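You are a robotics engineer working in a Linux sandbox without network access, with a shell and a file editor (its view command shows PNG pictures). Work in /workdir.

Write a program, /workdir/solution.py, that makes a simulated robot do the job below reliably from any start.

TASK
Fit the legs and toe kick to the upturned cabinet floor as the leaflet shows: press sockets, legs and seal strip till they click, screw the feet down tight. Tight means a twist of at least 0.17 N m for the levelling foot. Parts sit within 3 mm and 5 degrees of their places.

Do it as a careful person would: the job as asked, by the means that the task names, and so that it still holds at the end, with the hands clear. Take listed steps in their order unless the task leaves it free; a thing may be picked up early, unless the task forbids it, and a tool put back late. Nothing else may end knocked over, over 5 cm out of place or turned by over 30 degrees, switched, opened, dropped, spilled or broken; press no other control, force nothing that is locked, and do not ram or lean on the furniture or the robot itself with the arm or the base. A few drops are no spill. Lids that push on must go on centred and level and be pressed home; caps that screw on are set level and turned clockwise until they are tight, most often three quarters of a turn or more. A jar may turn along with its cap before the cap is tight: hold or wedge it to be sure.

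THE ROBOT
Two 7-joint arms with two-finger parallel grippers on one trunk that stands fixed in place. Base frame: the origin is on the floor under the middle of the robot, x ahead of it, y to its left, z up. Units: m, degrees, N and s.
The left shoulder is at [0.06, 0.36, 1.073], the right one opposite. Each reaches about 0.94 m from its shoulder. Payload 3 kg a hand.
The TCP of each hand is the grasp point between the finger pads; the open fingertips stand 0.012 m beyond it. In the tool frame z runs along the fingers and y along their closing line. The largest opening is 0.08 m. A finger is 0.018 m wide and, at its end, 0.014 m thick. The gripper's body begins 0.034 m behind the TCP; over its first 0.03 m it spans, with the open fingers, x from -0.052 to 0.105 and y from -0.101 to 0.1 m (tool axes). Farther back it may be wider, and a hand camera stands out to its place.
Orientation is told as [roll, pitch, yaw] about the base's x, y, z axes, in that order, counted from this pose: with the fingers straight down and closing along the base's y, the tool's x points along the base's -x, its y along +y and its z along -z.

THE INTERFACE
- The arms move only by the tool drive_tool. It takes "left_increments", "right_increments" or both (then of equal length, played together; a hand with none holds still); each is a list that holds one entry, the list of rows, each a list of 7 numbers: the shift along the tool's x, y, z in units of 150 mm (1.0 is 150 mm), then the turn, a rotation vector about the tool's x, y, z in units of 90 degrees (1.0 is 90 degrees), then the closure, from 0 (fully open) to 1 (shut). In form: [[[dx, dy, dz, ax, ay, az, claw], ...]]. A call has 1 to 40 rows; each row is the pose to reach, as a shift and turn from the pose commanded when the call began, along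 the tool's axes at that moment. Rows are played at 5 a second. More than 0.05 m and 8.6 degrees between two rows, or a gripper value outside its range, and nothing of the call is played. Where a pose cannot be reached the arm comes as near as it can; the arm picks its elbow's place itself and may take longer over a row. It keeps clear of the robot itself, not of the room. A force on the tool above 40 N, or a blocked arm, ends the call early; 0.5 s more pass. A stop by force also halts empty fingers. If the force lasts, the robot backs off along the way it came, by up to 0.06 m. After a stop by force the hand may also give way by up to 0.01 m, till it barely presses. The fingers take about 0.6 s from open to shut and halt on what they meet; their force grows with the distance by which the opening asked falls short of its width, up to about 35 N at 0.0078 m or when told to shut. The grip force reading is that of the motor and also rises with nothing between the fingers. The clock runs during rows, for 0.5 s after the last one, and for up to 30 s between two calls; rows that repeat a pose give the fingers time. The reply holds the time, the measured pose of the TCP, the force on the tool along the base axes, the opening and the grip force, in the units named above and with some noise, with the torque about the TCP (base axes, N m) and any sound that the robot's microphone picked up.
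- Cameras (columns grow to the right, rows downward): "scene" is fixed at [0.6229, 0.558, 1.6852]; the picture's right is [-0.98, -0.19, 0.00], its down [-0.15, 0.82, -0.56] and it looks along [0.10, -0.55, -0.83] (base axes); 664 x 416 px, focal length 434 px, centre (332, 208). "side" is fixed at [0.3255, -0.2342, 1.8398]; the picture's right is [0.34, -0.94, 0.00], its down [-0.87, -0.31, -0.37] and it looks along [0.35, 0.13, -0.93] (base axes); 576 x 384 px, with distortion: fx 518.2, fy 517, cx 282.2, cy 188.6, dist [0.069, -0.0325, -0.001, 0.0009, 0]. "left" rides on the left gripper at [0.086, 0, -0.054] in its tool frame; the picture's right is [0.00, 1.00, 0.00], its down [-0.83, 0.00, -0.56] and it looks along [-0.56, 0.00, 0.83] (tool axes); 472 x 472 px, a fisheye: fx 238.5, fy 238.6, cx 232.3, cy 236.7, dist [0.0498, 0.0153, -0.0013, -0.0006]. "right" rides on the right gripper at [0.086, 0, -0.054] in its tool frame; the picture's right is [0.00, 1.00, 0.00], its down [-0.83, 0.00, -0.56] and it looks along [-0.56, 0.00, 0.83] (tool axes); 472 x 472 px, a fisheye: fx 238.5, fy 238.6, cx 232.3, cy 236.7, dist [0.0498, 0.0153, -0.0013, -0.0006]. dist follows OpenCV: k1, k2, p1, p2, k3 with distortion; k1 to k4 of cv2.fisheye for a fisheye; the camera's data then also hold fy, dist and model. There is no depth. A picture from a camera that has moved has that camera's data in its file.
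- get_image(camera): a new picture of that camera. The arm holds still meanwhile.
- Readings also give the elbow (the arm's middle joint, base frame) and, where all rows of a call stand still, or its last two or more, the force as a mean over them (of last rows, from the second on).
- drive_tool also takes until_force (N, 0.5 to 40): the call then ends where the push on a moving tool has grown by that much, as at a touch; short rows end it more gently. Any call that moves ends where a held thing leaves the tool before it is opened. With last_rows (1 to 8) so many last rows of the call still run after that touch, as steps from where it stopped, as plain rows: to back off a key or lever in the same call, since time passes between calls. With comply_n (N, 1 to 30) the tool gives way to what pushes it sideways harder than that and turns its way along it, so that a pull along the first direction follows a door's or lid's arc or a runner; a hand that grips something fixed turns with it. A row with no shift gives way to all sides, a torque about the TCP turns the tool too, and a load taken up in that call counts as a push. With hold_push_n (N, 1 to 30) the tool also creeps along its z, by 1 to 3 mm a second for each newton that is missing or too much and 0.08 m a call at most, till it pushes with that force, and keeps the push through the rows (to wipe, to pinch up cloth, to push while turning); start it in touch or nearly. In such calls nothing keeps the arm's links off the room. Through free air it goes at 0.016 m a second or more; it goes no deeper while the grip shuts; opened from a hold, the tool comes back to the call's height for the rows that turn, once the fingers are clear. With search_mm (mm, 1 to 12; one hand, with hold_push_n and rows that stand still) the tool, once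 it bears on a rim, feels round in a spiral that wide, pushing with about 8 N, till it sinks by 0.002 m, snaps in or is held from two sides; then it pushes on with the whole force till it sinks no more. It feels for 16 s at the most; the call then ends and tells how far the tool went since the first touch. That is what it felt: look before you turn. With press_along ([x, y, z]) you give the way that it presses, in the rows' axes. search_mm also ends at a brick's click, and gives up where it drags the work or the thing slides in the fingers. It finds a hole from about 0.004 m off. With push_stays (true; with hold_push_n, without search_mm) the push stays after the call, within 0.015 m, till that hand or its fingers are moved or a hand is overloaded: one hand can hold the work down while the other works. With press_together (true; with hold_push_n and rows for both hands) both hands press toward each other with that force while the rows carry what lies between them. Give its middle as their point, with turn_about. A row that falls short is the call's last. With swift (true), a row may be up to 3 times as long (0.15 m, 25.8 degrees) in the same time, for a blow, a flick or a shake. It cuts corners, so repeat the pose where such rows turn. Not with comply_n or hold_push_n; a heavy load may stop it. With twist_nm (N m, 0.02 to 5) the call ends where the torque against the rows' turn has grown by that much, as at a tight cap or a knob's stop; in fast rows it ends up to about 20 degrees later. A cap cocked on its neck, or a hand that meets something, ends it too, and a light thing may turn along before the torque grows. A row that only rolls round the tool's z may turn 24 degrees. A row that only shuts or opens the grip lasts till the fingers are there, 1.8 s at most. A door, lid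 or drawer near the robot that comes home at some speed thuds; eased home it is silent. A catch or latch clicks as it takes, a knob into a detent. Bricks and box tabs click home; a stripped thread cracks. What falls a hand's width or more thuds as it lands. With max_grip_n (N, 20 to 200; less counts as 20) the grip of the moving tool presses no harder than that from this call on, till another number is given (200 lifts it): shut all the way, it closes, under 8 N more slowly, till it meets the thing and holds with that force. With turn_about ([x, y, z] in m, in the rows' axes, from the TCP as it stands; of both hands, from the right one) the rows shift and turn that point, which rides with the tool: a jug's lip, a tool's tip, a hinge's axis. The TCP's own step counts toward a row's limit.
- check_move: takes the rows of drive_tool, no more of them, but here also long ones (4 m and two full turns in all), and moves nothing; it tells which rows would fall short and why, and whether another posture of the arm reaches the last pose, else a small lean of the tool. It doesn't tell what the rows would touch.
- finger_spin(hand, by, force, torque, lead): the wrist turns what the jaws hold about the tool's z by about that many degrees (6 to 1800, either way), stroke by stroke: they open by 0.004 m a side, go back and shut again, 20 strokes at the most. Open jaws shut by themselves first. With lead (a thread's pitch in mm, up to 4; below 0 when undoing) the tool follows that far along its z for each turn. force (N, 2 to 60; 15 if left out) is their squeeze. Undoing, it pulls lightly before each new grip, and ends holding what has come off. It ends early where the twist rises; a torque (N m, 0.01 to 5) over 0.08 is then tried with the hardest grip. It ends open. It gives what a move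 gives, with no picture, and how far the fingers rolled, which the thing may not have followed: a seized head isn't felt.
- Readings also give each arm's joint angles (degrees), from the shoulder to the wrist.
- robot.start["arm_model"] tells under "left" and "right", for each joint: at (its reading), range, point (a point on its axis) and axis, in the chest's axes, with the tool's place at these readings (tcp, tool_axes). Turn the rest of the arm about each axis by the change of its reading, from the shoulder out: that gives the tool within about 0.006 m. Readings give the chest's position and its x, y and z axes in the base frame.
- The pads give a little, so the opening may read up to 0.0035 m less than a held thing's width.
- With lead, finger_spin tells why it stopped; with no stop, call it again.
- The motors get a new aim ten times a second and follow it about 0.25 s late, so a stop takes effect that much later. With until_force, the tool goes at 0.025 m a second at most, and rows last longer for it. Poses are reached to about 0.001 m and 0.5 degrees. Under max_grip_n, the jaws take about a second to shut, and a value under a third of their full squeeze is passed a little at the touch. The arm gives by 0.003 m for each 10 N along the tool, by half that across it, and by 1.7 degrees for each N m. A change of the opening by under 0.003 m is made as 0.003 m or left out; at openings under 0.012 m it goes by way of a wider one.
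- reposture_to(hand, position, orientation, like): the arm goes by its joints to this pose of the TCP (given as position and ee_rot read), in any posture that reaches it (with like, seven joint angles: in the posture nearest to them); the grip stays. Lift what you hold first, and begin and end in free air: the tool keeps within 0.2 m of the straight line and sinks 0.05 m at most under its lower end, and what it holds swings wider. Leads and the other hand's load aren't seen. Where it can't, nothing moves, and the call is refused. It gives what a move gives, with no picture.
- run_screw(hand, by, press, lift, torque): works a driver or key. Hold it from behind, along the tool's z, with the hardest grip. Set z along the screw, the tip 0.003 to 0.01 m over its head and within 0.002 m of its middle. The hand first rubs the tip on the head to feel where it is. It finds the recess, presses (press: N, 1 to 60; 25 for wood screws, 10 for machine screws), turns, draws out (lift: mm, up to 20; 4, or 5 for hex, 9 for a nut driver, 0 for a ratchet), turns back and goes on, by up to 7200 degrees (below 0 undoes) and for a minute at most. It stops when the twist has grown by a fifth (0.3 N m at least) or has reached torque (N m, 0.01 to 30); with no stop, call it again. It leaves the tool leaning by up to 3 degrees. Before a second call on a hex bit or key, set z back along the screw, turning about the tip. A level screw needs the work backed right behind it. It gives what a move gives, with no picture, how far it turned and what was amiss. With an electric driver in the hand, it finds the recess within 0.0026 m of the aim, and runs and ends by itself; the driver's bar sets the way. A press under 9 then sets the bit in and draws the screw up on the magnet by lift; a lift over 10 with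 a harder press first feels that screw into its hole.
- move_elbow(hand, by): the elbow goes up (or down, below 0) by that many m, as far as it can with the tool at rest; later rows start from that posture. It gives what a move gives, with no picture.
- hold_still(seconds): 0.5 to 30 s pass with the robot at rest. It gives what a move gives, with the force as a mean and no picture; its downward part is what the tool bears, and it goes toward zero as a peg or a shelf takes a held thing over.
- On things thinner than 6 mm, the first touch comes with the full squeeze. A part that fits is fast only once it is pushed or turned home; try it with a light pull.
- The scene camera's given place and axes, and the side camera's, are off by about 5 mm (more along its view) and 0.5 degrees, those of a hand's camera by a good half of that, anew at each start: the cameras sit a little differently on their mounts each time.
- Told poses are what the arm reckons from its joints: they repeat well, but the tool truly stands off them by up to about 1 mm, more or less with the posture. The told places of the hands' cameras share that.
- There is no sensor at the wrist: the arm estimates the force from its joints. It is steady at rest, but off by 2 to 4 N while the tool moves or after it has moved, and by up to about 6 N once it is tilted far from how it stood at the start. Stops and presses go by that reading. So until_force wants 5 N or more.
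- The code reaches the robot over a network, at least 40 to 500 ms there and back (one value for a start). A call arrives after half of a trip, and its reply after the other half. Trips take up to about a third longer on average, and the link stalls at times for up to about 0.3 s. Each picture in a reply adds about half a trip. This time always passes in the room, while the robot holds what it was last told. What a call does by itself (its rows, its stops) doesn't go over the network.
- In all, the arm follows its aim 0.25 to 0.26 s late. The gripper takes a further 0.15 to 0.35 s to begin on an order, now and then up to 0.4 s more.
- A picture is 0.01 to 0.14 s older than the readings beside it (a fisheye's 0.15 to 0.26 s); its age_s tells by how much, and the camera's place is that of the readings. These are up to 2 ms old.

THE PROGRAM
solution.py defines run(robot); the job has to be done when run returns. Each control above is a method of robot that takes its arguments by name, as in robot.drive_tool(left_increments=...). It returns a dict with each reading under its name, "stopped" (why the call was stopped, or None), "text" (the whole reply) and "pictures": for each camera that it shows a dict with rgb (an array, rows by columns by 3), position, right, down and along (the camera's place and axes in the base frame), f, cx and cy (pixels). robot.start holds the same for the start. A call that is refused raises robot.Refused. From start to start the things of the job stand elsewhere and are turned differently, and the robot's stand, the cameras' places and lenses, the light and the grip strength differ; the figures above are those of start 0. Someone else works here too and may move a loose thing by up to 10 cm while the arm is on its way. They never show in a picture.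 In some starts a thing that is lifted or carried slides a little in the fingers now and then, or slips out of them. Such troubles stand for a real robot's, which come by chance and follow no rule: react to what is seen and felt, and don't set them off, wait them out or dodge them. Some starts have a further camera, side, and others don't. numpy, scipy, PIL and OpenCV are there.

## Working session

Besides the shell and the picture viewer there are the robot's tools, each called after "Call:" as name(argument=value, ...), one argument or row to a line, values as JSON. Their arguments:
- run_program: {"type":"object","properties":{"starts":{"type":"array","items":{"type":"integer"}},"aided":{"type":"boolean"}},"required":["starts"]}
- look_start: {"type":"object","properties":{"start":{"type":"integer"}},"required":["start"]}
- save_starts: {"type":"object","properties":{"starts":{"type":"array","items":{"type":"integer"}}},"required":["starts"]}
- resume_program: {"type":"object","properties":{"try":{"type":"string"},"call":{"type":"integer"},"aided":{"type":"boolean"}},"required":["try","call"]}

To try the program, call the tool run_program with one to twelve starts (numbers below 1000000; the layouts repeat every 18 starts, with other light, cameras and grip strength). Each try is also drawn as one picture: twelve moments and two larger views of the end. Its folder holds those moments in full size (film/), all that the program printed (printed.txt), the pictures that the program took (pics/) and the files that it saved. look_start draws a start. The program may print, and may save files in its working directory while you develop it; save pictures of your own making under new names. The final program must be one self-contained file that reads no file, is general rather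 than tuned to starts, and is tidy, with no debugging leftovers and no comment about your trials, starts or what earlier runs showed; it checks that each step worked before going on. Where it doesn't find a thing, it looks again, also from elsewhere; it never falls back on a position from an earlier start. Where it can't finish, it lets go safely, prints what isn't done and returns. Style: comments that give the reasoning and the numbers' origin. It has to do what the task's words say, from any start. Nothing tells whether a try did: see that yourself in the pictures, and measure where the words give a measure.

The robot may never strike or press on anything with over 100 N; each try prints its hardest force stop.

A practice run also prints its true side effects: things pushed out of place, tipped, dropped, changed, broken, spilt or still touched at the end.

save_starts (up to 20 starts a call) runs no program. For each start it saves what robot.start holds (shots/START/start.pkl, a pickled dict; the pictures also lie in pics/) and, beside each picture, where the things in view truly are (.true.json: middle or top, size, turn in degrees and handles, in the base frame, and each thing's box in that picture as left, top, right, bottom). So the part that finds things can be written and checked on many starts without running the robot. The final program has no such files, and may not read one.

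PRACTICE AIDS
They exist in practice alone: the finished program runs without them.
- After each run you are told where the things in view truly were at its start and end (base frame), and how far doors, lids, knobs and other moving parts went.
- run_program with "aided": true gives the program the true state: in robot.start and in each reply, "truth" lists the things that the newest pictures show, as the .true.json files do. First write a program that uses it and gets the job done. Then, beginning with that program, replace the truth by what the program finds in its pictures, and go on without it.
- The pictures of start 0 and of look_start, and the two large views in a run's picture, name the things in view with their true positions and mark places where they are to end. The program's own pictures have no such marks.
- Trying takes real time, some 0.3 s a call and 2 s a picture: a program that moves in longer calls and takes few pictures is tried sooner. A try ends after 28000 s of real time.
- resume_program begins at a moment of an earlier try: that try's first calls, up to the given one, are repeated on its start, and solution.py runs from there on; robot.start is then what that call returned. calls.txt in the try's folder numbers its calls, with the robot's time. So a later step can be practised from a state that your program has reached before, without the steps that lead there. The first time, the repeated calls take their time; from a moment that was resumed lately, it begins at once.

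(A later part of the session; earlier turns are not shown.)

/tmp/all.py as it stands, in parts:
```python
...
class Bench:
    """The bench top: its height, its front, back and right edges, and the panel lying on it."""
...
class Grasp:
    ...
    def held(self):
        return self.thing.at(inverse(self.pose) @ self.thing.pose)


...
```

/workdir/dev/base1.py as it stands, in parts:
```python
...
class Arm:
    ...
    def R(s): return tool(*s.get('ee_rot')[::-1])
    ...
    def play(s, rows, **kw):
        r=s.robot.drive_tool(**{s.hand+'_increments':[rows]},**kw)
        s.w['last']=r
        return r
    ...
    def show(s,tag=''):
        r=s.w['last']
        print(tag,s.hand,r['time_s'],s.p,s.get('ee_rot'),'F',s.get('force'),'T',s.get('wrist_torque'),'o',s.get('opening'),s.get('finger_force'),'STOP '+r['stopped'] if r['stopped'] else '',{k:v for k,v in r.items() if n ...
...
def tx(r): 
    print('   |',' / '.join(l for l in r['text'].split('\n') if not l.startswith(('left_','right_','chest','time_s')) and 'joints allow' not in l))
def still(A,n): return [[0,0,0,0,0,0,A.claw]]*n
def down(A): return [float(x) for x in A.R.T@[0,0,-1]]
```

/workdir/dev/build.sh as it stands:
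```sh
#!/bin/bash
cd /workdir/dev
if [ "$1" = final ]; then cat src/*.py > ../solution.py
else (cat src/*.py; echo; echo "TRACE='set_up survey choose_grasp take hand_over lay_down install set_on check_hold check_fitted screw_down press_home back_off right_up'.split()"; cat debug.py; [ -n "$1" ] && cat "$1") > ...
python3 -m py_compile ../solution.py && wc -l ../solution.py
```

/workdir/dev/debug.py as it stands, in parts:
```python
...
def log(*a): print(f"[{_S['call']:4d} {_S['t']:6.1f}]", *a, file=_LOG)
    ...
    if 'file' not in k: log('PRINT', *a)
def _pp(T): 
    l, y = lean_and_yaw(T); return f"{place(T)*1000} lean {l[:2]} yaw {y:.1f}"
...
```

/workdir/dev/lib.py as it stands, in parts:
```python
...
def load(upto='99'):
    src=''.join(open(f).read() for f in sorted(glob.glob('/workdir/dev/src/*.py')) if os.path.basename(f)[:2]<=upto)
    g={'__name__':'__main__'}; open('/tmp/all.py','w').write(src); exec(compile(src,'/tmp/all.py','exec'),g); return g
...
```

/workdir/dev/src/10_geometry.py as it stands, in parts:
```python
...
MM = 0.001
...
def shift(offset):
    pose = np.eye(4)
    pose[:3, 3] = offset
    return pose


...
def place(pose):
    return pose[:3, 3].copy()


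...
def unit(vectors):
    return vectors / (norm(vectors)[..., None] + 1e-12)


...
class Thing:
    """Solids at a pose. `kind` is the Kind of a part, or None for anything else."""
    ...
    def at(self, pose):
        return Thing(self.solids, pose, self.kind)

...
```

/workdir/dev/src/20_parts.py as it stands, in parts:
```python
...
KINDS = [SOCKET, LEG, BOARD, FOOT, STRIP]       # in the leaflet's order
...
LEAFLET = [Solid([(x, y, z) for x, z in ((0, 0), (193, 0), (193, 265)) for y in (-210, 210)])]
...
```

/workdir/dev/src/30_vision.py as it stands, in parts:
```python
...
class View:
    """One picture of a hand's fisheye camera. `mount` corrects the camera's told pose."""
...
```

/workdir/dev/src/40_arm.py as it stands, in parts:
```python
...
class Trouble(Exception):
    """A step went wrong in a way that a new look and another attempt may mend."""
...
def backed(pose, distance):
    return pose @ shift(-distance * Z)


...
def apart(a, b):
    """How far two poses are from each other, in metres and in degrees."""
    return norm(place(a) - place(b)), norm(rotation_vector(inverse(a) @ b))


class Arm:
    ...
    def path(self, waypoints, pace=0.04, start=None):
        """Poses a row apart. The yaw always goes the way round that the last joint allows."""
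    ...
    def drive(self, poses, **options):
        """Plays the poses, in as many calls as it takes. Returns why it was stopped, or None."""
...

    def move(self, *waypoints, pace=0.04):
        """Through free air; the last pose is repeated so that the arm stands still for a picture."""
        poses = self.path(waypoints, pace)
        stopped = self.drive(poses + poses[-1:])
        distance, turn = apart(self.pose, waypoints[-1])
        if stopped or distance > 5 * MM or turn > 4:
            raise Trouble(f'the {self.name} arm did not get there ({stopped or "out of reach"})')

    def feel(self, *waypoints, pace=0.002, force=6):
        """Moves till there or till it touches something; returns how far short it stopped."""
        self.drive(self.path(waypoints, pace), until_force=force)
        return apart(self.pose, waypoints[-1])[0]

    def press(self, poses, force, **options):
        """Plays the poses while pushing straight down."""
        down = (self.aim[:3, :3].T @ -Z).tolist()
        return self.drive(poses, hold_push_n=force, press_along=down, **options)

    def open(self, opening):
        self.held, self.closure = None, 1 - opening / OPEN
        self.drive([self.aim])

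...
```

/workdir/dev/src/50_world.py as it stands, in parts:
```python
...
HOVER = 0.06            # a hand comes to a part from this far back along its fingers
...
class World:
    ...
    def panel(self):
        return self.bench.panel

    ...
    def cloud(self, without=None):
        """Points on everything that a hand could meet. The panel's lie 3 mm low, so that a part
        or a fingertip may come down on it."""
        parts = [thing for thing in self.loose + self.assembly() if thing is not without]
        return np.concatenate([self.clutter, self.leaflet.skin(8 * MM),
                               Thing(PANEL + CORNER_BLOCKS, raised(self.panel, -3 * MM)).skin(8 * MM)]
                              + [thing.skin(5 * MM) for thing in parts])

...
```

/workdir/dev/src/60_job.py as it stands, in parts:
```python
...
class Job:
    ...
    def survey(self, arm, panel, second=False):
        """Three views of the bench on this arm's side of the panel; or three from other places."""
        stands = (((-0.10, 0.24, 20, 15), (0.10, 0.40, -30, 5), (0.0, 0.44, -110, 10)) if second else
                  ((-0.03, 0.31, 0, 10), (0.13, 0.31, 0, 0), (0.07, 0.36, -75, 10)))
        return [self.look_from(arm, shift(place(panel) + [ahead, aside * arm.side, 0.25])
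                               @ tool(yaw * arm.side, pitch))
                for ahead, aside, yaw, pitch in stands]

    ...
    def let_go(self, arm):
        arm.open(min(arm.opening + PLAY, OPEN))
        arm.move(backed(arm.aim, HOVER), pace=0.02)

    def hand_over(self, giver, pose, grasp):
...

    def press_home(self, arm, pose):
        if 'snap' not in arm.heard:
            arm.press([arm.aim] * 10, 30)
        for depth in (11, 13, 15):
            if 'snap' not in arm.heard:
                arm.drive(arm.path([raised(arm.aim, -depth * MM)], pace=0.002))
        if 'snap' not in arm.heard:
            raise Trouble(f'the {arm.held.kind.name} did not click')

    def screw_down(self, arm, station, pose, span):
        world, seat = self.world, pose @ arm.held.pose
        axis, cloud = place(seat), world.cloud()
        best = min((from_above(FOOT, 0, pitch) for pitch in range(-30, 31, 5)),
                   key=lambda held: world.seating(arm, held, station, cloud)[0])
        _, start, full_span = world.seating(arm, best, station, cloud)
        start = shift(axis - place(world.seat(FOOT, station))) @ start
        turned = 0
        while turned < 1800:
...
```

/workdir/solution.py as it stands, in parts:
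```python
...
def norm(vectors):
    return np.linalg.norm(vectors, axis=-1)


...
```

```bash
cd /workdir/runs/018_start0; grep -v "^\[.*\]     \. " log.txt | cut -c1-900 | head -50; grep -n -B12 -A6 "did not get there" log.txt | cut -c1-250
```

```text
[   0    0.0] > set_up
[   3    4.2]   look 0 right
[   5    7.2]   look 1 right
[   7    8.9]   look 2 right
[   9   11.4]   look 3 right
[  11   14.1]   look 4 right
[  13   16.8]   look 5 right
[  15   20.3]   look 6 right
[  19   31.2] > survey right [687.77 -86.71 739.1 ] lean [0. 0.] yaw 179.8
[  21   33.8]   look 7 right
[  23   35.7]   look 8 right
[  25   39.0]   look 9 right
[  25   39.0] < survey list 0.1s 
[  28   46.3]   look 10 left
[  30   48.2]   look 11 left
[  32   50.7]   look 12 left
[  34   53.4]   look 13 left
[  36   56.1]   look 14 left
[  38   59.6]   look 15 left
[  42   70.0] > survey left [687.77 -86.71 739.1 ] lean [0. 0.] yaw 179.8
[  44   72.5]   look 16 left
[  46   74.3]   look 17 left
[  48   77.6]   look 18 left
[  48   77.6] < survey list 0.1s 
[  48   77.6] < set_up None 32.8s panel [687.77 -86.71 739.1 ] -0.17 drift [ 0.22  1.2  -0.6 ] bench [ 0.51 -0.54] [1.03 0.61] clutter 1454 leg@[916.29 249.8  737.3 ] 0.99 | leg@[705.96 283.65 737.3 ] 0.99 | leg@[811.   248.09 737.3 ] 0.98 | leg@[606.63 232.16 737.3 ] 0.96 | foot@[ 890.44 -350.96  737.1 ] 0.95 | socket@[926.12 326.7  741.1 ] 0.93 | foot@[ 583.65 -267.7   737.1 ] 0.93 | socket@[780.36 341.25 741.1 ] 0.91 | socket@[708.32 122.48 741.1 ] 0.90 | socket@[612.74 116.02 741.1 ] 0.88 | foot@[ 784.4  -299.45  737.1 ] 0.88 | toe kick@[ 692.45 -388.7   761.1 ] 0.86 | foot@[ 654.26 -297.01  737.1 ] 0.85 | seal strip@[ 700.07 -489.66  731.6 ] 0.78
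[  48   77.6] > choose_grasp list 0
[  48   77.6] < choose_grasp Grasp(left socket [612.74 116.02 741.1 ] [612.55 116.64 754.79] lean [-9.53 -3.04] yaw -72.3 cost 26) 1.4s 
[  48   77.6] > take Grasp(left socket [612.74 116.02 741.1 ] [612.55 116.64 754.79] lean [-9.53 -3.04] yaw -72.3 cost 26)
[  50  110.1]   look 19 left
[  54  117.0] > check_hold left
[  55  117.0]   look 20 left
[  55  117.0]   fit check_hold [20] 1 step [ 0.9   0.78 -0.11 -0.08  0.12  0.17] spread [0.19 0.15 0.26 0.48 0.56 0.37] seen 0.59 sup 0.89
[  55  117.0] < check_hold None 0.0s [ 6.18  0.84 33.17] axis [-0.18 -0.   -0.98]
[  55  117.0] > install left 0 [773.88   7.23 762.84] lean [-5.15 -8.71] yaw -30.0 0
[  55  117.0] > set_on left 0 [773.88   7.23 762.84] lean [-5.15 -8.71] yaw -30.0
[  57  119.7]   look 21 left
[  57  119.7] > check_hold left View
[  57  119.7]   fit check_hold [21] 1 step [ 1.58 -0.43 -2.77 -0.49 -5.03  1.36] spread [0.25 0.2  0.36 0.81 0.91 0.67] seen 0.57 sup 0.62
[  57  119.7]   fit check_hold [21] 1 step [-0.14 -0.27 -0.43  0.09 -9.46 -0.09] spread [0.21 0.16 0.28 0.52 0.62 0.43] seen 0.59 sup 0.93
[  57  119.7] < check_hold None 0.0s [ 6.36  0.5  32.69] axis [-0.19  0.   -0.98]
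[  57  119.7]   fit sight_seat [21] 16 step [-0.6   0.68 -0.6   0.    0.    0.19] spread [0.09 0.16 0.16 0.   0.   0.08] seen 0.51 sup 1.00
[  58  123.5] < set_on [773.37   8.17 761.79] lean [-5.31 -9.25] yaw -29.9 0.2s z 764.3
[  58  123.5] > press_home left [773.37   8.17 761.79] lean [-5.31 -9.25] yaw -29.9
[  61  129.7] PRINT Trouble: the left arm did not get there (out of reach).
[  61  129.7] > back_off
[  63  131.6] > survey left [687.77 -86.71 739.1 ] lean [0. 0.] yaw 179.8 False
[  65  134.0]   look 22 left
[  67  135.9]   look 23 left
[  69  139.4]   look 24 left
[  69  139.4] < survey list 0.1s 
71-[  57  119.7]   look 21 left
72-[  57  119.7] > check_hold left View
73-[  57  119.7]   fit check_hold [21] 1 step [ 1.58 -0.43 -2.77 -0.49 -5.03  1.36] spread [0.25 0.2  0.36 0.81 0.91 0.67] seen 0.57 sup 0.62
74-[  57  119.7]   fit check_hold [21] 1 step [-0.14 -0.27 -0.43  0.09 -9.46 -0.09] spread [0.21 0.16 0.28 0.52 0.62 0.43] seen 0.59 sup 0.93
75-[  57  119.7] < check_hold None 0.0s [ 6.36  0.5  32.69] axis [-0.19  0.   -0.98]
76-[  57  119.7]   fit sight_seat [21] 16 step [-0.6   0.68 -0.6   0.    0.    0.19] spread [0.09 0.16 0.16 0.   0.   0.08] seen 0.51 sup 1.00
77-[  58  123.5]     . l 13 {'until_force': 6} [773.5   9.2 763.7] [-0.2, -10.6, -30.2] F [-1.3, 0.5, 0.7] T [-0.18, -0.25, 0.11] o 0.0398 34.8 J [26 65  0 64  2 40 -5]  STOP stopped in row 13 (left hand): the force on the tool changed by as much as 
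78-[  58  123.5] < set_on [773.37   8.17 761.79] lean [-5.31 -9.25] yaw -29.9 0.2s z 764.3
79-[  58  123.5] > press_home left [773.37   8.17 761.79] lean [-5.31 -9.25] yaw -29.9
80-[  59  126.1]     . l 10 {'hold_push_n': 30} [774.7   8.5 762.3] [-0.2, -11.4, -30.3] F [-18.4, 9.1, 31.8] T [-0.22, -0.19, -0.06] o 0.0398 34.9 J [26 66  0 64  2 39 -6] {'heard': 'snap'} 
81-[  60  128.1]     . l 1  [774.7   8.6 762.2] [-0.2, -11.5, -30.4] F [-1.1, 0.1, 0.2] T [-0.17, -0.21, 0.21] o 0.0538 0.0 J [26 65  0 65  2 39 -6]  
82-[  61  129.7]     . l 5  [764.   14.4 802.5] [-0.1, -10.8, -29.9] F [-0.9, 1.1, -0.3] T [-0.31, -0.16, -0.03] o 0.0538 0.0 J [26 58  0 72  2 40 -5]  
83:[  61  129.7] PRINT Trouble: the left arm did not get there (out of reach).
84-[  61  129.7] > back_off
85-[  62  130.4]     . l 1  [764.   14.4 802.3] [-0.1, -10.8, -29.9] F [-0.8, 1.1, -0.2] T [-0.34, -0.15, -0.01] o 0.0538 0.0 J [26 58  0 72  2 40 -5]  
86-[  63  131.6]     . l 3  [757.5  18.8 841.3] [-0.1, -10.8, -29.9] F [-1.4, 0.0, 0.4] T [-0.19, -0.16, -0.01] o 0.0538 0.1 J [26 52  0 76  2 41 -5]  
87-[  63  131.6] > survey left [687.77 -86.71 739.1 ] lean [0. 0.] yaw 179.8 False
88-[  64  134.0]     . l 9  [657.8 224.3 988.5] [0.1, 10.1, 0.1] F [-1.6, 0.0, 1.0] T [-0.04, -0.15, -0.05] o 0.0538 0.0 J [ 19  21  -7 100   5  68  10]  
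89-[  65  134.0]   look 22 left
```

```bash
cd /workdir/runs/018_start0; ls | grep -v pkl; sed -n 57,64p calls.txt | cut -c1-700; grep -n "^\[  \(49\|5[0-6]\)" log.txt | cut -c1-230
```

```text
calls.txt
film
film.png
log.txt
pics
printed.txt
solution.py
57 119.8 s get_image
58 123.5 s drive_tool
59 126.1 s drive_tool
60 128.1 s drive_tool
61 129.7 s drive_tool
62 130.4 s drive_tool
63 131.6 s drive_tool
64 134.0 s drive_tool
58:[  49  110.1]     . l 9  [609.6 127.4 813.7] [0.1, -9.8, -72.3] F [-0.7, 0.0, 0.1] T [0.02, -0.06, 0.09] o 0.0546 0.1 J [  6  31  16 121  -1  23 -53]  
59:[  50  110.1]   look 19 left
60:[  51  111.3]     . l 2  [610.6 125.3 798.5] [0.1, -9.8, -72.3] F [-0.7, 0.9, 0.9] T [-0.37, -0.11, 0.16] o 0.0546 0.0 J [  6  33  15 120  -1  21 -52]  
61:[  52  113.7]     . l 9 {'until_force': 7} [612.3 117.8 754.1] [0.0, -9.8, -72.3] F [-0.6, -0.1, 0.7] T [-0.09, -0.12, 0.15] o 0.0546 0.1 J [  9  40  13 117  -2  18 -52]  
62:[  53  115.6]     . l 2 {'max_grip_n': 200} [612.4 118.3 754.1] [0.0, -10.2, -72.3] F [-0.7, 0.4, 0.1] T [-0.22, 0.02, 0.06] o 0.0402 35.2 J [  9  40  14 118  -1  17 -52]  
63:[  54  117.0]     . l 4  [612.4 117.7 789.5] [0.0, -10.2, -72.3] F [-1.6, -0.2, 0.2] T [-0.08, -0.13, 0.19] o 0.0402 34.4 J [  8  35  15 119  -1  21 -52]  
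64:[  54  117.0] > check_hold left
65:[  55  117.0]   look 20 left
66:[  55  117.0]   fit check_hold [20] 1 step [ 0.9   0.78 -0.11 -0.08  0.12  0.17] spread [0.19 0.15 0.26 0.48 0.56 0.37] seen 0.59 sup 0.89
67:[  55  117.0] < check_hold None 0.0s [ 6.18  0.84 33.17] axis [-0.18 -0.   -0.98]
68:[  55  117.0] > install left 0 [773.88   7.23 762.84] lean [-5.15 -8.71] yaw -30.0 0
69:[  55  117.0] > set_on left 0 [773.88   7.23 762.84] lean [-5.15 -8.71] yaw -30.0
70:[  56  119.7]     . l 10  [773.9   7.8 784.1] [-0.1, -9.9, -30.2] F [-1.3, 0.4, -1.5] T [-0.26, -0.28, -0.06] o 0.0398 34.4 J [26 63  0 64  2 42 -5]  
```

```bash
cd /workdir/dev; cat base1.py > ../solution.py; cat >> ../solution.py <<'EOF'
def run(robot):
    w={'last':robot.start}; L=Arm(robot,'left',w); L.claw=1; L.show('start'); tx(robot.start)
    r=L.play(still(L,1)); L.show('still'); tx(r)
    L.claw=0.32; r=L.play(still(L,1)); L.show('open'); tx(r)
    for i in range(4):
        r=L.play([[0,0,-0.01/0.15,0,0,0,L.claw]]*2); L.show('up10'); tx(r)
EOF
```

```text
(no output)
```

Call:
resume_program(
  try="runs/018_start0",
  call=59,
)

```text
start 0: the program ran to its end; ended at 133 s after 6 calls; force stops 0; side effects: none; picture: runs/019_start0/film.png
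truly, at the start (base frame, m): toe kick board middle [0.692, -0.389, 0.76], turned 180.0 degrees; leg socket middle [0.612, 0.118, 0.74], turned 137.0 degrees; leg socket middle [0.781, 0.343, 0.74], turned -28.0 degrees; leg socket middle [0.708, 0.124, 0.74], turned 65.0 degrees; leg socket middle [0.925, 0.328, 0.74], turned -129.0 degrees; cabinet leg middle [0.706, 0.285, 0.736], turned -97.0 degrees; cabinet leg middle [0.811, 0.249, 0.736], turned 162.0 degrees; cabinet leg middle [0.917, 0.25, 0.736], turned 176.0 degrees; cabinet leg middle [0.606, 0.234, 0.736], turned 99.0 degrees; levelling foot middle [0.583, -0.266, 0.736], turned -176.0 degrees; levelling foot middle [0.652, -0.294, 0.736], turned -93.0 degrees; levelling foot middle [0.784, -0.295, 0.736], turned 34.0 degrees; levelling foot middle [0.891, -0.347, 0.736], turned -23.0 degrees; floor seal strip middle [0.7, -0.488, 0.73], turned 171.0 degrees; cabinet floor panel middle [0.688, -0.085, 0.729], turned -90.0 degrees
truly, at the end (base frame, m): toe kick board middle [0.692, -0.389, 0.76], turned 180.0 degrees; leg socket middle [0.774, 0.009, 0.748], turned 180.0 degrees; leg socket middle [0.781, 0.343, 0.74], turned -28.0 degrees; leg socket middle [0.708, 0.124, 0.74], turned 65.0 degrees; leg socket middle [0.925, 0.328, 0.74], turned -129.0 degrees; cabinet leg middle [0.706, 0.285, 0.736], turned -97.0 degrees; cabinet leg middle [0.811, 0.249, 0.736], turned 162.0 degrees; cabinet leg middle [0.917, 0.25, 0.736], turned 176.0 degrees; cabinet leg middle [0.606, 0.234, 0.736], turned 99.0 degrees; levelling foot middle [0.583, -0.266, 0.736], turned -176.0 degrees; levelling foot middle [0.652, -0.294, 0.736], turned -93.0 degrees; levelling foot middle [0.784, -0.295, 0.736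], turned 34.0 degrees; levelling foot middle [0.891, -0.347, 0.736], turned -23.0 degrees; floor seal strip middle [0.7, -0.488, 0.73], turned 171.0 degrees; cabinet floor panel middle [0.688, -0.086, 0.729], turned -90.0 degrees; cabinet leg leaflet middle [0.934, -0.025, 0.853], turned -90.0 degrees
start left 126.1 [0.7749 0.0087 0.7625] [-0.2, -11.4, -30.3] F [-18.4, 9.1, 31.8] T [-0.22, -0.19, -0.06] o 0.0398 34.9  {'heard': 'snap', 'arm_model': {'left': {'at': [28.73, -6.88, 4.73, 128.69, 0.6, 58.14, 33.1], 'range': [[-164.0, 164.0], [-99.0, 99.0], [-164.0, 164.0], [6.0, 174.0], [-164.0, 164.0], [-33.0, 179.0], [-209.0, 119.0]], 'point': [[0.06, 0.36, 0.0], [0.06, 0.36, 0.0], [0.0268, 0.3782, 0.3137], [0.0951, 0.333, 0.3236], [0.4044, 0.1304, 0.1912], [0.4044, 0.1304, 0.1912], [0.4783, 0.0824, 0.0842]], 'axis': [[0.0, 0.0, -1.0], [0.4806, 0.8769, 0.0], [0.1051, -0.0576, -0.9928], [0.5508, 0.8346, 0.0099], [-0.712, 0.4636, 0.5274], [0.5462, 0.8377, 0.001], [-0.001, -0.0005, 1.0]], 'slides': [False, False, False, False, False, False, False], 'tcp': [0.4784, 0.0825, -0.0158], 'tool_axes': [[-1.0, 0.0001, -0.001], [0.0001, 1.0, 0.0005], [0.001, 0.0005, -1.0]]}, 'right': {'at': [5.63, -26.7, 4.43, 147.25, 2.31, 59.27, 8.5], 'range': [[-164.0, 164.0], [-99.0, 99.0], [-164.0, 164.0], [6.0, 174.0], [-164.0, 164.0], [-33.0, 179.0], [-209.0, 119.0]], 'point': [[0.06, -0.36, 0.0], [0.06, -0.36, 0.0], [-0.0813, -0.3739, 0.2823], [-0.0088, -0.3604, 0.3193], [0.3592, -0.3026, 0.1948], [0.3592, -0.3026, 0.1948], [0.4465, -0.2897, 0.088]], 'axis': [[0.0, 0.0, 1.0], [-0.0981, 0.9952, 0.0], [-0.4471, -0.0441, 0.8934], [-0.1665, 0.9854, -0.0347], [0.8515, 0.126, -0.509], [-0.1464, 0.9892, -0.0001], [0.0023, 0.0003, -1.0]], 'slides': [False, False, False, False, False, False, False],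 'tcp': [0.4467, -0.2896, -0.012], 'tool_axes': [[-1.0, 0.0014, -0.0023], [0.0014, 1.0, 0.0003], [0.0023, 0.0003, -1.0]]}}}
   | heard: snap
still left 126.8 [0.7749 0.0087 0.7624] [-0.2, -11.5, -30.4] F [-16.0, 7.9, 30.8] T [-0.1, 0.06, 0.05] o 0.0398 34.9  
   | 
open left 128.9 [0.7749 0.0087 0.7623] [-0.2, -11.5, -30.4] F [-1.5, 0.0, 0.4] T [-0.08, -0.24, 0.17] o 0.055 0.1  
   | 
up10 left 129.8 [0.7742 0.0091 0.7597] [-0.3, -11.3, -29.7] F [2.6, -0.8, 7.7] T [-0.3, -0.03, 0.25] o 0.055 0.1  
   | 
up10 left 130.8 [0.7706 0.0109 0.7628] [-0.2, -10.8, -29.9] F [-1.0, -0.5, 0.5] T [-0.14, -0.18, 0.08] o 0.055 0.0  
   | 
up10 left 131.8 [0.7682 0.012  0.7729] [-0.2, -10.9, -29.9] F [-0.9, -0.9, 0.1] T [-0.16, -0.06, 0.02] o 0.055 0.0  
   | 
up10 left 132.8 [0.7667 0.013  0.7824] [-0.2, -10.8, -29.9] F [-1.2, 0.1, -0.8] T [-0.2, -0.08, 0.08] o 0.055 0.1  
   |
```

```bash
cd /workdir/runs/018_start0; grep -n -B14 -m1 "no free way" log.txt | cut -c1-200; cd /workdir/dev; cat > tw.py <<'EOF'
from lib import *
KN={k.name:k for k in KINDS}
def load_world(d):
    w=pickle.load(open(d+'/world.pkl','rb'))
    b=Bench.__new__(Bench); b.panel=w['panel']; b.height=b.panel[2,3]-0.018; b.low,b.high=w['low'],w['high']
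    W=World(b,Thing(LEAFLET,w['leaflet'])); W.clutter=w['clutter']; W.loose=[KN[n].at(p) for n,p in w['loose']]
    return W
def vload(d,n):
    r=pickle.load(open(f'{d}/v{n:03d}.pkl','rb')); v=View(r['pic'],r['mount'],r['pose'],r['opening'],r['drift']); v.r=r
    mk=lambda L:[KN[n].at(p) for n,p in L or []]
    v.loose,v.fitted=mk(r['loose']),mk(r['fitted']); v.held=r['held'] and KN[r['held'][0]].at(r['pose']@r['held'][1])
    return v
def plot_world(W,out='/workdir/v/a.png'):
    im=np.full((620,1250,3),255,np.uint8)
    f=lambda p:(int((0.65-p[1])*1000),int((1.08-p[0])*1000))
    c=W.cloud(); c=c[np.argsort(c[:,2])]
    for p in c: cv2.circle(im,f(p),2,tuple(int(x) for x in cv2.applyColorMap(np.uint8([[min(255,max(0,(p[2]-0.72)*2500))]]),cv2.COLORMAP_JET)[0,0]),-1)
    for p in W.clutter: cv2.circle(im,f(p),1,(0,0,0),-1)
    cv2.rectangle(im,f(W.bench.low),f(W.bench.high),(0,0,0)); cv2.imwrite(out,im)
EOF
python3 -c "
from tw import *
plot_world(load_world('../runs/018_start0'))"
```

```text
105-[  77  156.3]     . r 14  [ 470.  -419.7 1029.3] [0.0, -0.1, -0.2] F [0.3, 0.9, 0.1] T [-0.14, -0.04, 0.17] o 0.0796 0.0 J [-30 -22  21 147  10  54 -16]  
106-[  78  158.9]     . l 10  [587.9 154.4 988.6] [0.0, 15.3, 19.8] F [-1.2, -0.5, 0.5] T [-0.11, -0.16, 0.14] o 0.0538 0.0 J [ 14  15   5 110   9  68  34]  
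107-[  79  158.9]   look 28 left
108-[  80  161.6]     . l 10  [788.1 315.  988.7] [-0.1, 5.1, -29.9] F [-1.9, -1.4, 0.1] T [0.02, -0.22, -0.18] o 0.0538 0.0 J [  2  41   4  69  -5  74 -24]  
109-[  81  161.6]   look 29 left
110-[  82  165.1]     . l 14  [688.4 354.8 988.4] [0.2, 9.9, -110.0] F [-0.8, -0.1, 0.7] T [0.09, -0.08, 0.08] o 0.0538 0.0 J [-10  18  13 109 -17  52 -97]  
111-[  83  165.1]   look 30 left
112-[  83  165.1] < survey list 0.1s 
113-[  83  165.1] > survey right [687.77 -86.71 739.1 ] lean [0. 0.] yaw 179.8 True
114-[  84  170.6]     . l 19  [ 470.6  421.  1030.1] [0.0, 0.0, 0.1] F [-0.5, 0.1, 1.3] T [-0.07, -0.24, -0.02] o 0.0538 0.0 J [-16 -20   7 146   3  54 -11]  
115-[  85  172.4]     . r 6  [ 587.6 -326.4  988.6] [-0.2, 14.8, -20.0] F [-2.3, 0.9, -3.8] T [-0.21, -0.44, 0.1] o 0.0796 0.2 J [-26  11  30 117   0  67  23]  
116-[  86  172.4]   look 31 right
117-[  87  175.1]     . r 10  [ 787.4 -486.6  989. ] [0.1, 5.1, 30.1] F [-1.3, 1.5, -0.5] T [-0.2, -0.37, 0.25] o 0.0796 0.1 J [-26  46  27  66 -22  77 -30]  
118-[  88  175.1]   look 32 right
119:[  88  175.1] PRINT Trouble: no free way for the right arm.
```

View /workdir/v/a.png

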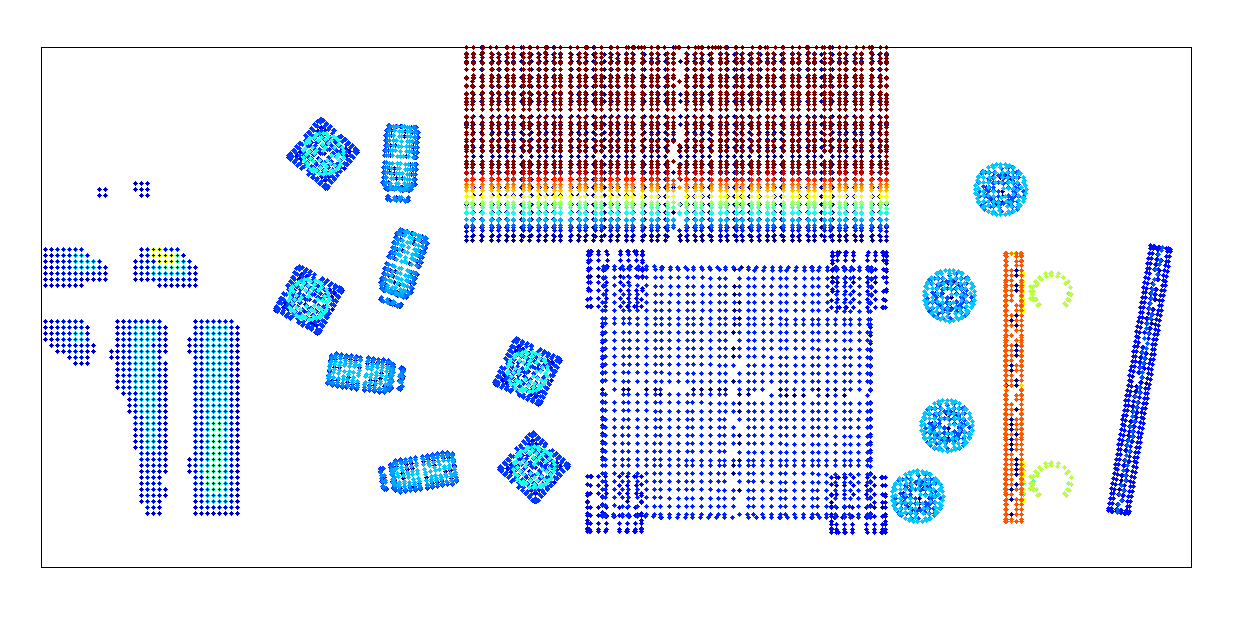

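```bash
cd /workdir/dev; cat base1.py > ../solution.py; cat >> ../solution.py <<'EOF'
def run(robot):
    w={'last':robot.start}; L=Arm(robot,'left',w); L.claw=1
    inward=(L.shoulder-L.p)*[1,1,0]; inward/=np.linalg.norm(inward)
    for k in (0.2,0.1,0.3,0):
        d=np.array([0,0,-1])+k*inward; d/=np.linalg.norm(d); d=[float(x) for x in L.R.T@d]
        r=L.play(still(L,10),hold_push_n=30,press_along=d); L.show(f'k{k}')
        r=L.play(still(L,5),hold_push_n=3,press_along=d); L.show(f'ease')
    L.claw=0.32; r=L.play(still(L,1)); L.show('open')
    for i in range(2):
        r=L.play([[0,0,-0.01/0.15,0,0,0,L.claw]]*2); L.show('up10')
EOF
```

```text
(no output)
```

Call:
resume_program(
  try="runs/018_start0",
  call=58,
)

```text
start 0: the program ran to its end; ended at 143 s after 11 calls; force stops 0; side effects: none; picture: runs/020_start0/film.png
truly, at the start (base frame, m): toe kick board middle [0.692, -0.389, 0.76], turned 180.0 degrees; leg socket middle [0.612, 0.118, 0.74], turned 137.0 degrees; leg socket middle [0.781, 0.343, 0.74], turned -28.0 degrees; leg socket middle [0.708, 0.124, 0.74], turned 65.0 degrees; leg socket middle [0.925, 0.328, 0.74], turned -129.0 degrees; cabinet leg middle [0.706, 0.285, 0.736], turned -97.0 degrees; cabinet leg middle [0.811, 0.249, 0.736], turned 162.0 degrees; cabinet leg middle [0.917, 0.25, 0.736], turned 176.0 degrees; cabinet leg middle [0.606, 0.234, 0.736], turned 99.0 degrees; levelling foot middle [0.583, -0.266, 0.736], turned -176.0 degrees; levelling foot middle [0.652, -0.294, 0.736], turned -93.0 degrees; levelling foot middle [0.784, -0.295, 0.736], turned 34.0 degrees; levelling foot middle [0.891, -0.347, 0.736], turned -23.0 degrees; floor seal strip middle [0.7, -0.488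, 0.73], turned 171.0 degrees; cabinet floor panel middle [0.688, -0.085, 0.729], turned -90.0 degrees
truly, at the end (base frame, m): toe kick board middle [0.692, -0.389, 0.76], turned 180.0 degrees; leg socket middle [0.773, 0.009, 0.748], turned 180.0 degrees; leg socket middle [0.781, 0.343, 0.74], turned -28.0 degrees; leg socket middle [0.708, 0.124, 0.74], turned 65.0 degrees; leg socket middle [0.925, 0.328, 0.74], turned -129.0 degrees; cabinet leg middle [0.706, 0.285, 0.736], turned -97.0 degrees; cabinet leg middle [0.811, 0.249, 0.736], turned 162.0 degrees; cabinet leg middle [0.917, 0.25, 0.736], turned 176.0 degrees; cabinet leg middle [0.606, 0.234, 0.736], turned 99.0 degrees; levelling foot middle [0.583, -0.266, 0.736], turned -176.0 degrees; levelling foot middle [0.652, -0.294, 0.736], turned -93.0 degrees; levelling foot middle [0.784, -0.295, 0.736], turned 34.0 degrees; levelling foot middle [0.891, -0.347, 0.736], turned -23.0 degrees; floor seal strip middle [0.7, -0.488, 0.73], turned 171.0 degrees; cabinet floor panel middle [0.688, -0.086, 0.729], turned -90.0 degrees; cabinet leg leaflet middle [0.934, -0.025, 0.853], turned -90.0 degrees
k0.2 left 126.1 [0.7736 0.0094 0.7623] [0.0, -11.5, -30.3] F [-6.7, 4.2, 31.6] T [-0.06, -0.09, 0.09] o 0.0398 34.3  {'heard': 'snap'}
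ease left 127.7 [0.7737 0.0094 0.7623] [-0.1, -11.3, -30.3] F [-3.5, 2.1, 4.4] T [-0.32, -0.57, 0.01] o 0.0398 35.0  
k0.1 left 130.2 [0.7737 0.0094 0.7623] [-0.1, -11.4, -30.3] F [-10.3, 6.7, 31.7] T [-0.09, -0.12, 0.06] o 0.0398 34.2  
ease left 131.8 [0.7737 0.0094 0.7623] [-0.2, -11.2, -30.3] F [0.8, 0.4, 1.7] T [-0.23, -0.45, 0.1] o 0.0398 34.5  
k0.3 left 134.4 [0.7736 0.0094 0.7622] [-0.1, -11.9, -30.3] F [3.2, -0.5, 30.2] T [-0.12, 0.05, -0.14] o 0.0398 34.5  
ease left 136.0 [0.7736 0.0094 0.7622] [-0.2, -11.4, -30.4] F [-3.1, 2.7, 5.1] T [-0.41, -0.48, -0.04] o 0.0398 34.2  
k0 left 138.5 [0.7743 0.0088 0.7622] [-0.3, -11.6, -30.5] F [-11.0, 6.8, 29.5] T [-0.17, 0.03, 0.12] o 0.0398 34.4  
ease left 140.1 [0.7739 0.009  0.7623] [-0.3, -11.3, -30.4] F [0.6, -0.2, 2.6] T [-0.35, -0.34, -0.01] o 0.0398 34.1  
open left 141.3 [0.7727 0.0096 0.7598] [-0.3, -10.6, -29.9] F [-1.2, -0.7, -0.5] T [-0.05, -0.09, 0.14] o 0.055 0.0  
up10 left 142.3 [0.7708 0.0108 0.7698] [-0.3, -10.6, -29.9] F [-1.2, 0.6, -0.2] T [-0.24, -0.17, 0.14] o 0.055 0.1  
up10 left 143.2 [0.7693 0.0116 0.7797] [-0.3, -10.6, -29.9] F [-2.2, 0.3, 0.1] T [-0.14, -0.32, 0.19] o 0.055 0.0
```

```bash
cd /workdir/dev; python3 - <<'EOF'
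p='src/40_arm.py'; s=open(p).read()
a=s.index("    def move(self"); b=s.index("    def feel(self")
s=s[:a]+'''    def move(self, *waypoints, pace=0.04):
        """Through free air; the last pose is repeated so that the arm stands still for a picture."""
        goal, poses = waypoints[-1], self.path(waypoints, pace)
        stopped = self.drive(poses + [goal])
        if not stopped and 2 * MM < apart(self.pose, goal)[0] < 0.03:      # what was left of a push
            stopped = self.drive(self.path([goal]) + [goal])
        distance, turn = apart(self.pose, goal)
        if stopped or distance > 5 * MM or turn > 4:
            raise Trouble(f'the {self.name} arm did not get there ({stopped or "out of reach"})')

'''+s[b:]
a=s.index("    def press(self"); b=s.index("    def open(self")
s=s[:a]+'''    def downward(self):
        """The way to aim for a straight push down. A loaded arm gives so that its hand would skid
        outward; aiming a fifth toward the shoulder cancels that."""
        return unit(0.2 * unit((self.shoulder - place(self.aim)) * [1, 1, 0]) - Z)

    def press(self, poses, force, **options):
        """Plays the poses while pushing down. The push stays on afterward."""
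        along = (self.downward() @ self.aim[:3, :3]).tolist()
        return self.drive(poses, hold_push_n=force, press_along=along, **options)

'''+s[b:]
open(p,'w').write(s)
p='src/60_job.py'; s=open(p).read()
a=s.index("    def press_home(self"); b=s.index("    def screw_down(self")
s=s[:a]+'''    def press_home(self, arm, pose):
        if 'snap' not in arm.heard:
            arm.press([arm.aim] * 10, 30)
        for _ in range(5):      # beyond 30 N, in steps of about 4 N up to the robot's own stop
            if 'snap' in arm.heard or arm.drive([shift(2.2 * MM * arm.downward()) @ arm.aim] * 3):
                break
        arm.press([arm.aim] * 5, 2)
        if 'snap' not in arm.heard:
            raise Trouble(f'the {arm.held.kind.name} did not click')

'''+s[b:]
s=s.replace("((-0.10, 0.24, 20, 15), (0.10, 0.40, -30, 5), (0.0, 0.44, -110, 10))","((-0.10, 0.22, 20, 15), (0.12, 0.37, -30, 5), (-0.02, 0.37, -110, 10))")
s=s.replace("""        arm.move(backed(arm.aim, HOVER), pace=0.02)
""","""        arm.move(backed(arm.aim, HOVER), pace=0.02)
""")
open(p,'w').write(s)
EOF
sed -i "s/^def _pp(T): /def _pp(T):/" debug.py; ./build.sh
cat > L <<'EOF'
#!/bin/bash
# L rundir [from] [to] : log without the calls
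grep -v "^\[.*\]     \. \|survey\|   look" /workdir/runs/$1*/log.txt | awk -v a=${2:-0} -v b=${3:-99999} '{s=substr($0,2,4)+0; if(substr($0,1,1)!="[" || (s>=a && s<=b)) print}' | cut -c1-${W:-200}
EOF
cat > C <<'EOF'
#!/bin/bash
cat /workdir/runs/$1*/log.txt | awk -v a=${2:-0} -v b=${3:-99999} '{s=substr($0,2,4)+0; if(s>=a && s<=b) print}' | sed 's/  */ /g; s/stopped in row//; s/the force on the tool changed by as much as was asked.*/touch/' | cut -c1-${W:-230}
EOF
chmod +x L C
```

```text
1575 ../solution.py
```

Call:
run_program(
  starts=[0],
  aided=true,
)

```text
start 0: the program ran to its end; ended at 465 s after 243 calls; force stops 0; side effects: none; picture: runs/021_start0/film.png
truly, at the start (base frame, m): toe kick board middle [0.692, -0.389, 0.76], turned 180.0 degrees; leg socket middle [0.612, 0.118, 0.74], turned 137.0 degrees; leg socket middle [0.781, 0.343, 0.74], turned -28.0 degrees; leg socket middle [0.708, 0.124, 0.74], turned 65.0 degrees; leg socket middle [0.925, 0.328, 0.74], turned -129.0 degrees; cabinet leg middle [0.706, 0.285, 0.736], turned -97.0 degrees; cabinet leg middle [0.811, 0.249, 0.736], turned 162.0 degrees; cabinet leg middle [0.917, 0.25, 0.736], turned 176.0 degrees; cabinet leg middle [0.606, 0.234, 0.736], turned 99.0 degrees; levelling foot middle [0.583, -0.266, 0.736], turned -176.0 degrees; levelling foot middle [0.652, -0.294, 0.736], turned -93.0 degrees; levelling foot middle [0.784, -0.295, 0.736], turned 34.0 degrees; levelling foot middle [0.891, -0.347, 0.736], turned -23.0 degrees; floor seal strip middle [0.7, -0.488, 0.73], turned 171.0 degrees; cabinet floor panel middle [0.688, -0.085, 0.729], turned -90.0 degrees
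truly, at the end (base frame, m): toe kick board middle [0.692, -0.389, 0.76], turned 180.0 degrees; leg socket middle [0.772, 0.009, 0.748], turned 180.0 degrees; leg socket middle [0.642, 0.009, 0.748], turned -90.0 degrees; leg socket middle [0.772, -0.181, 0.748], turned 90.0 degrees; leg socket middle [0.642, -0.181, 0.748], turned -90.0 degrees; cabinet leg middle [0.772, 0.009, 0.783], turned 59.0 degrees; cabinet leg middle [0.772, -0.181, 0.783], turned 59.0 degrees; cabinet leg middle [0.917, 0.25, 0.736], turned 176.0 degrees; cabinet leg middle [0.642, 0.009, 0.783], turned 47.0 degrees; levelling foot middle [0.583, -0.266, 0.736], turned -176.0 degrees; levelling foot middle [0.652, -0.294, 0.736], turned -93.0 degrees; levelling foot middle [0.784, -0.295, 0.736], turned 34.0 degrees; levelling foot middle [0.891, -0.347, 0.736], turned -23.0 degrees; floor seal strip middle [0.7, -0.488, 0.73], turned 171.0 degrees; door plank middle [0.655, 0.428, 0.732], turned 0.0 degrees; door plank middle [0.655, 0.503, 0.732], turned 0.0 degrees
Trouble: the leg slipped out of the right hand.
Stopped: no leg is in reach.
```

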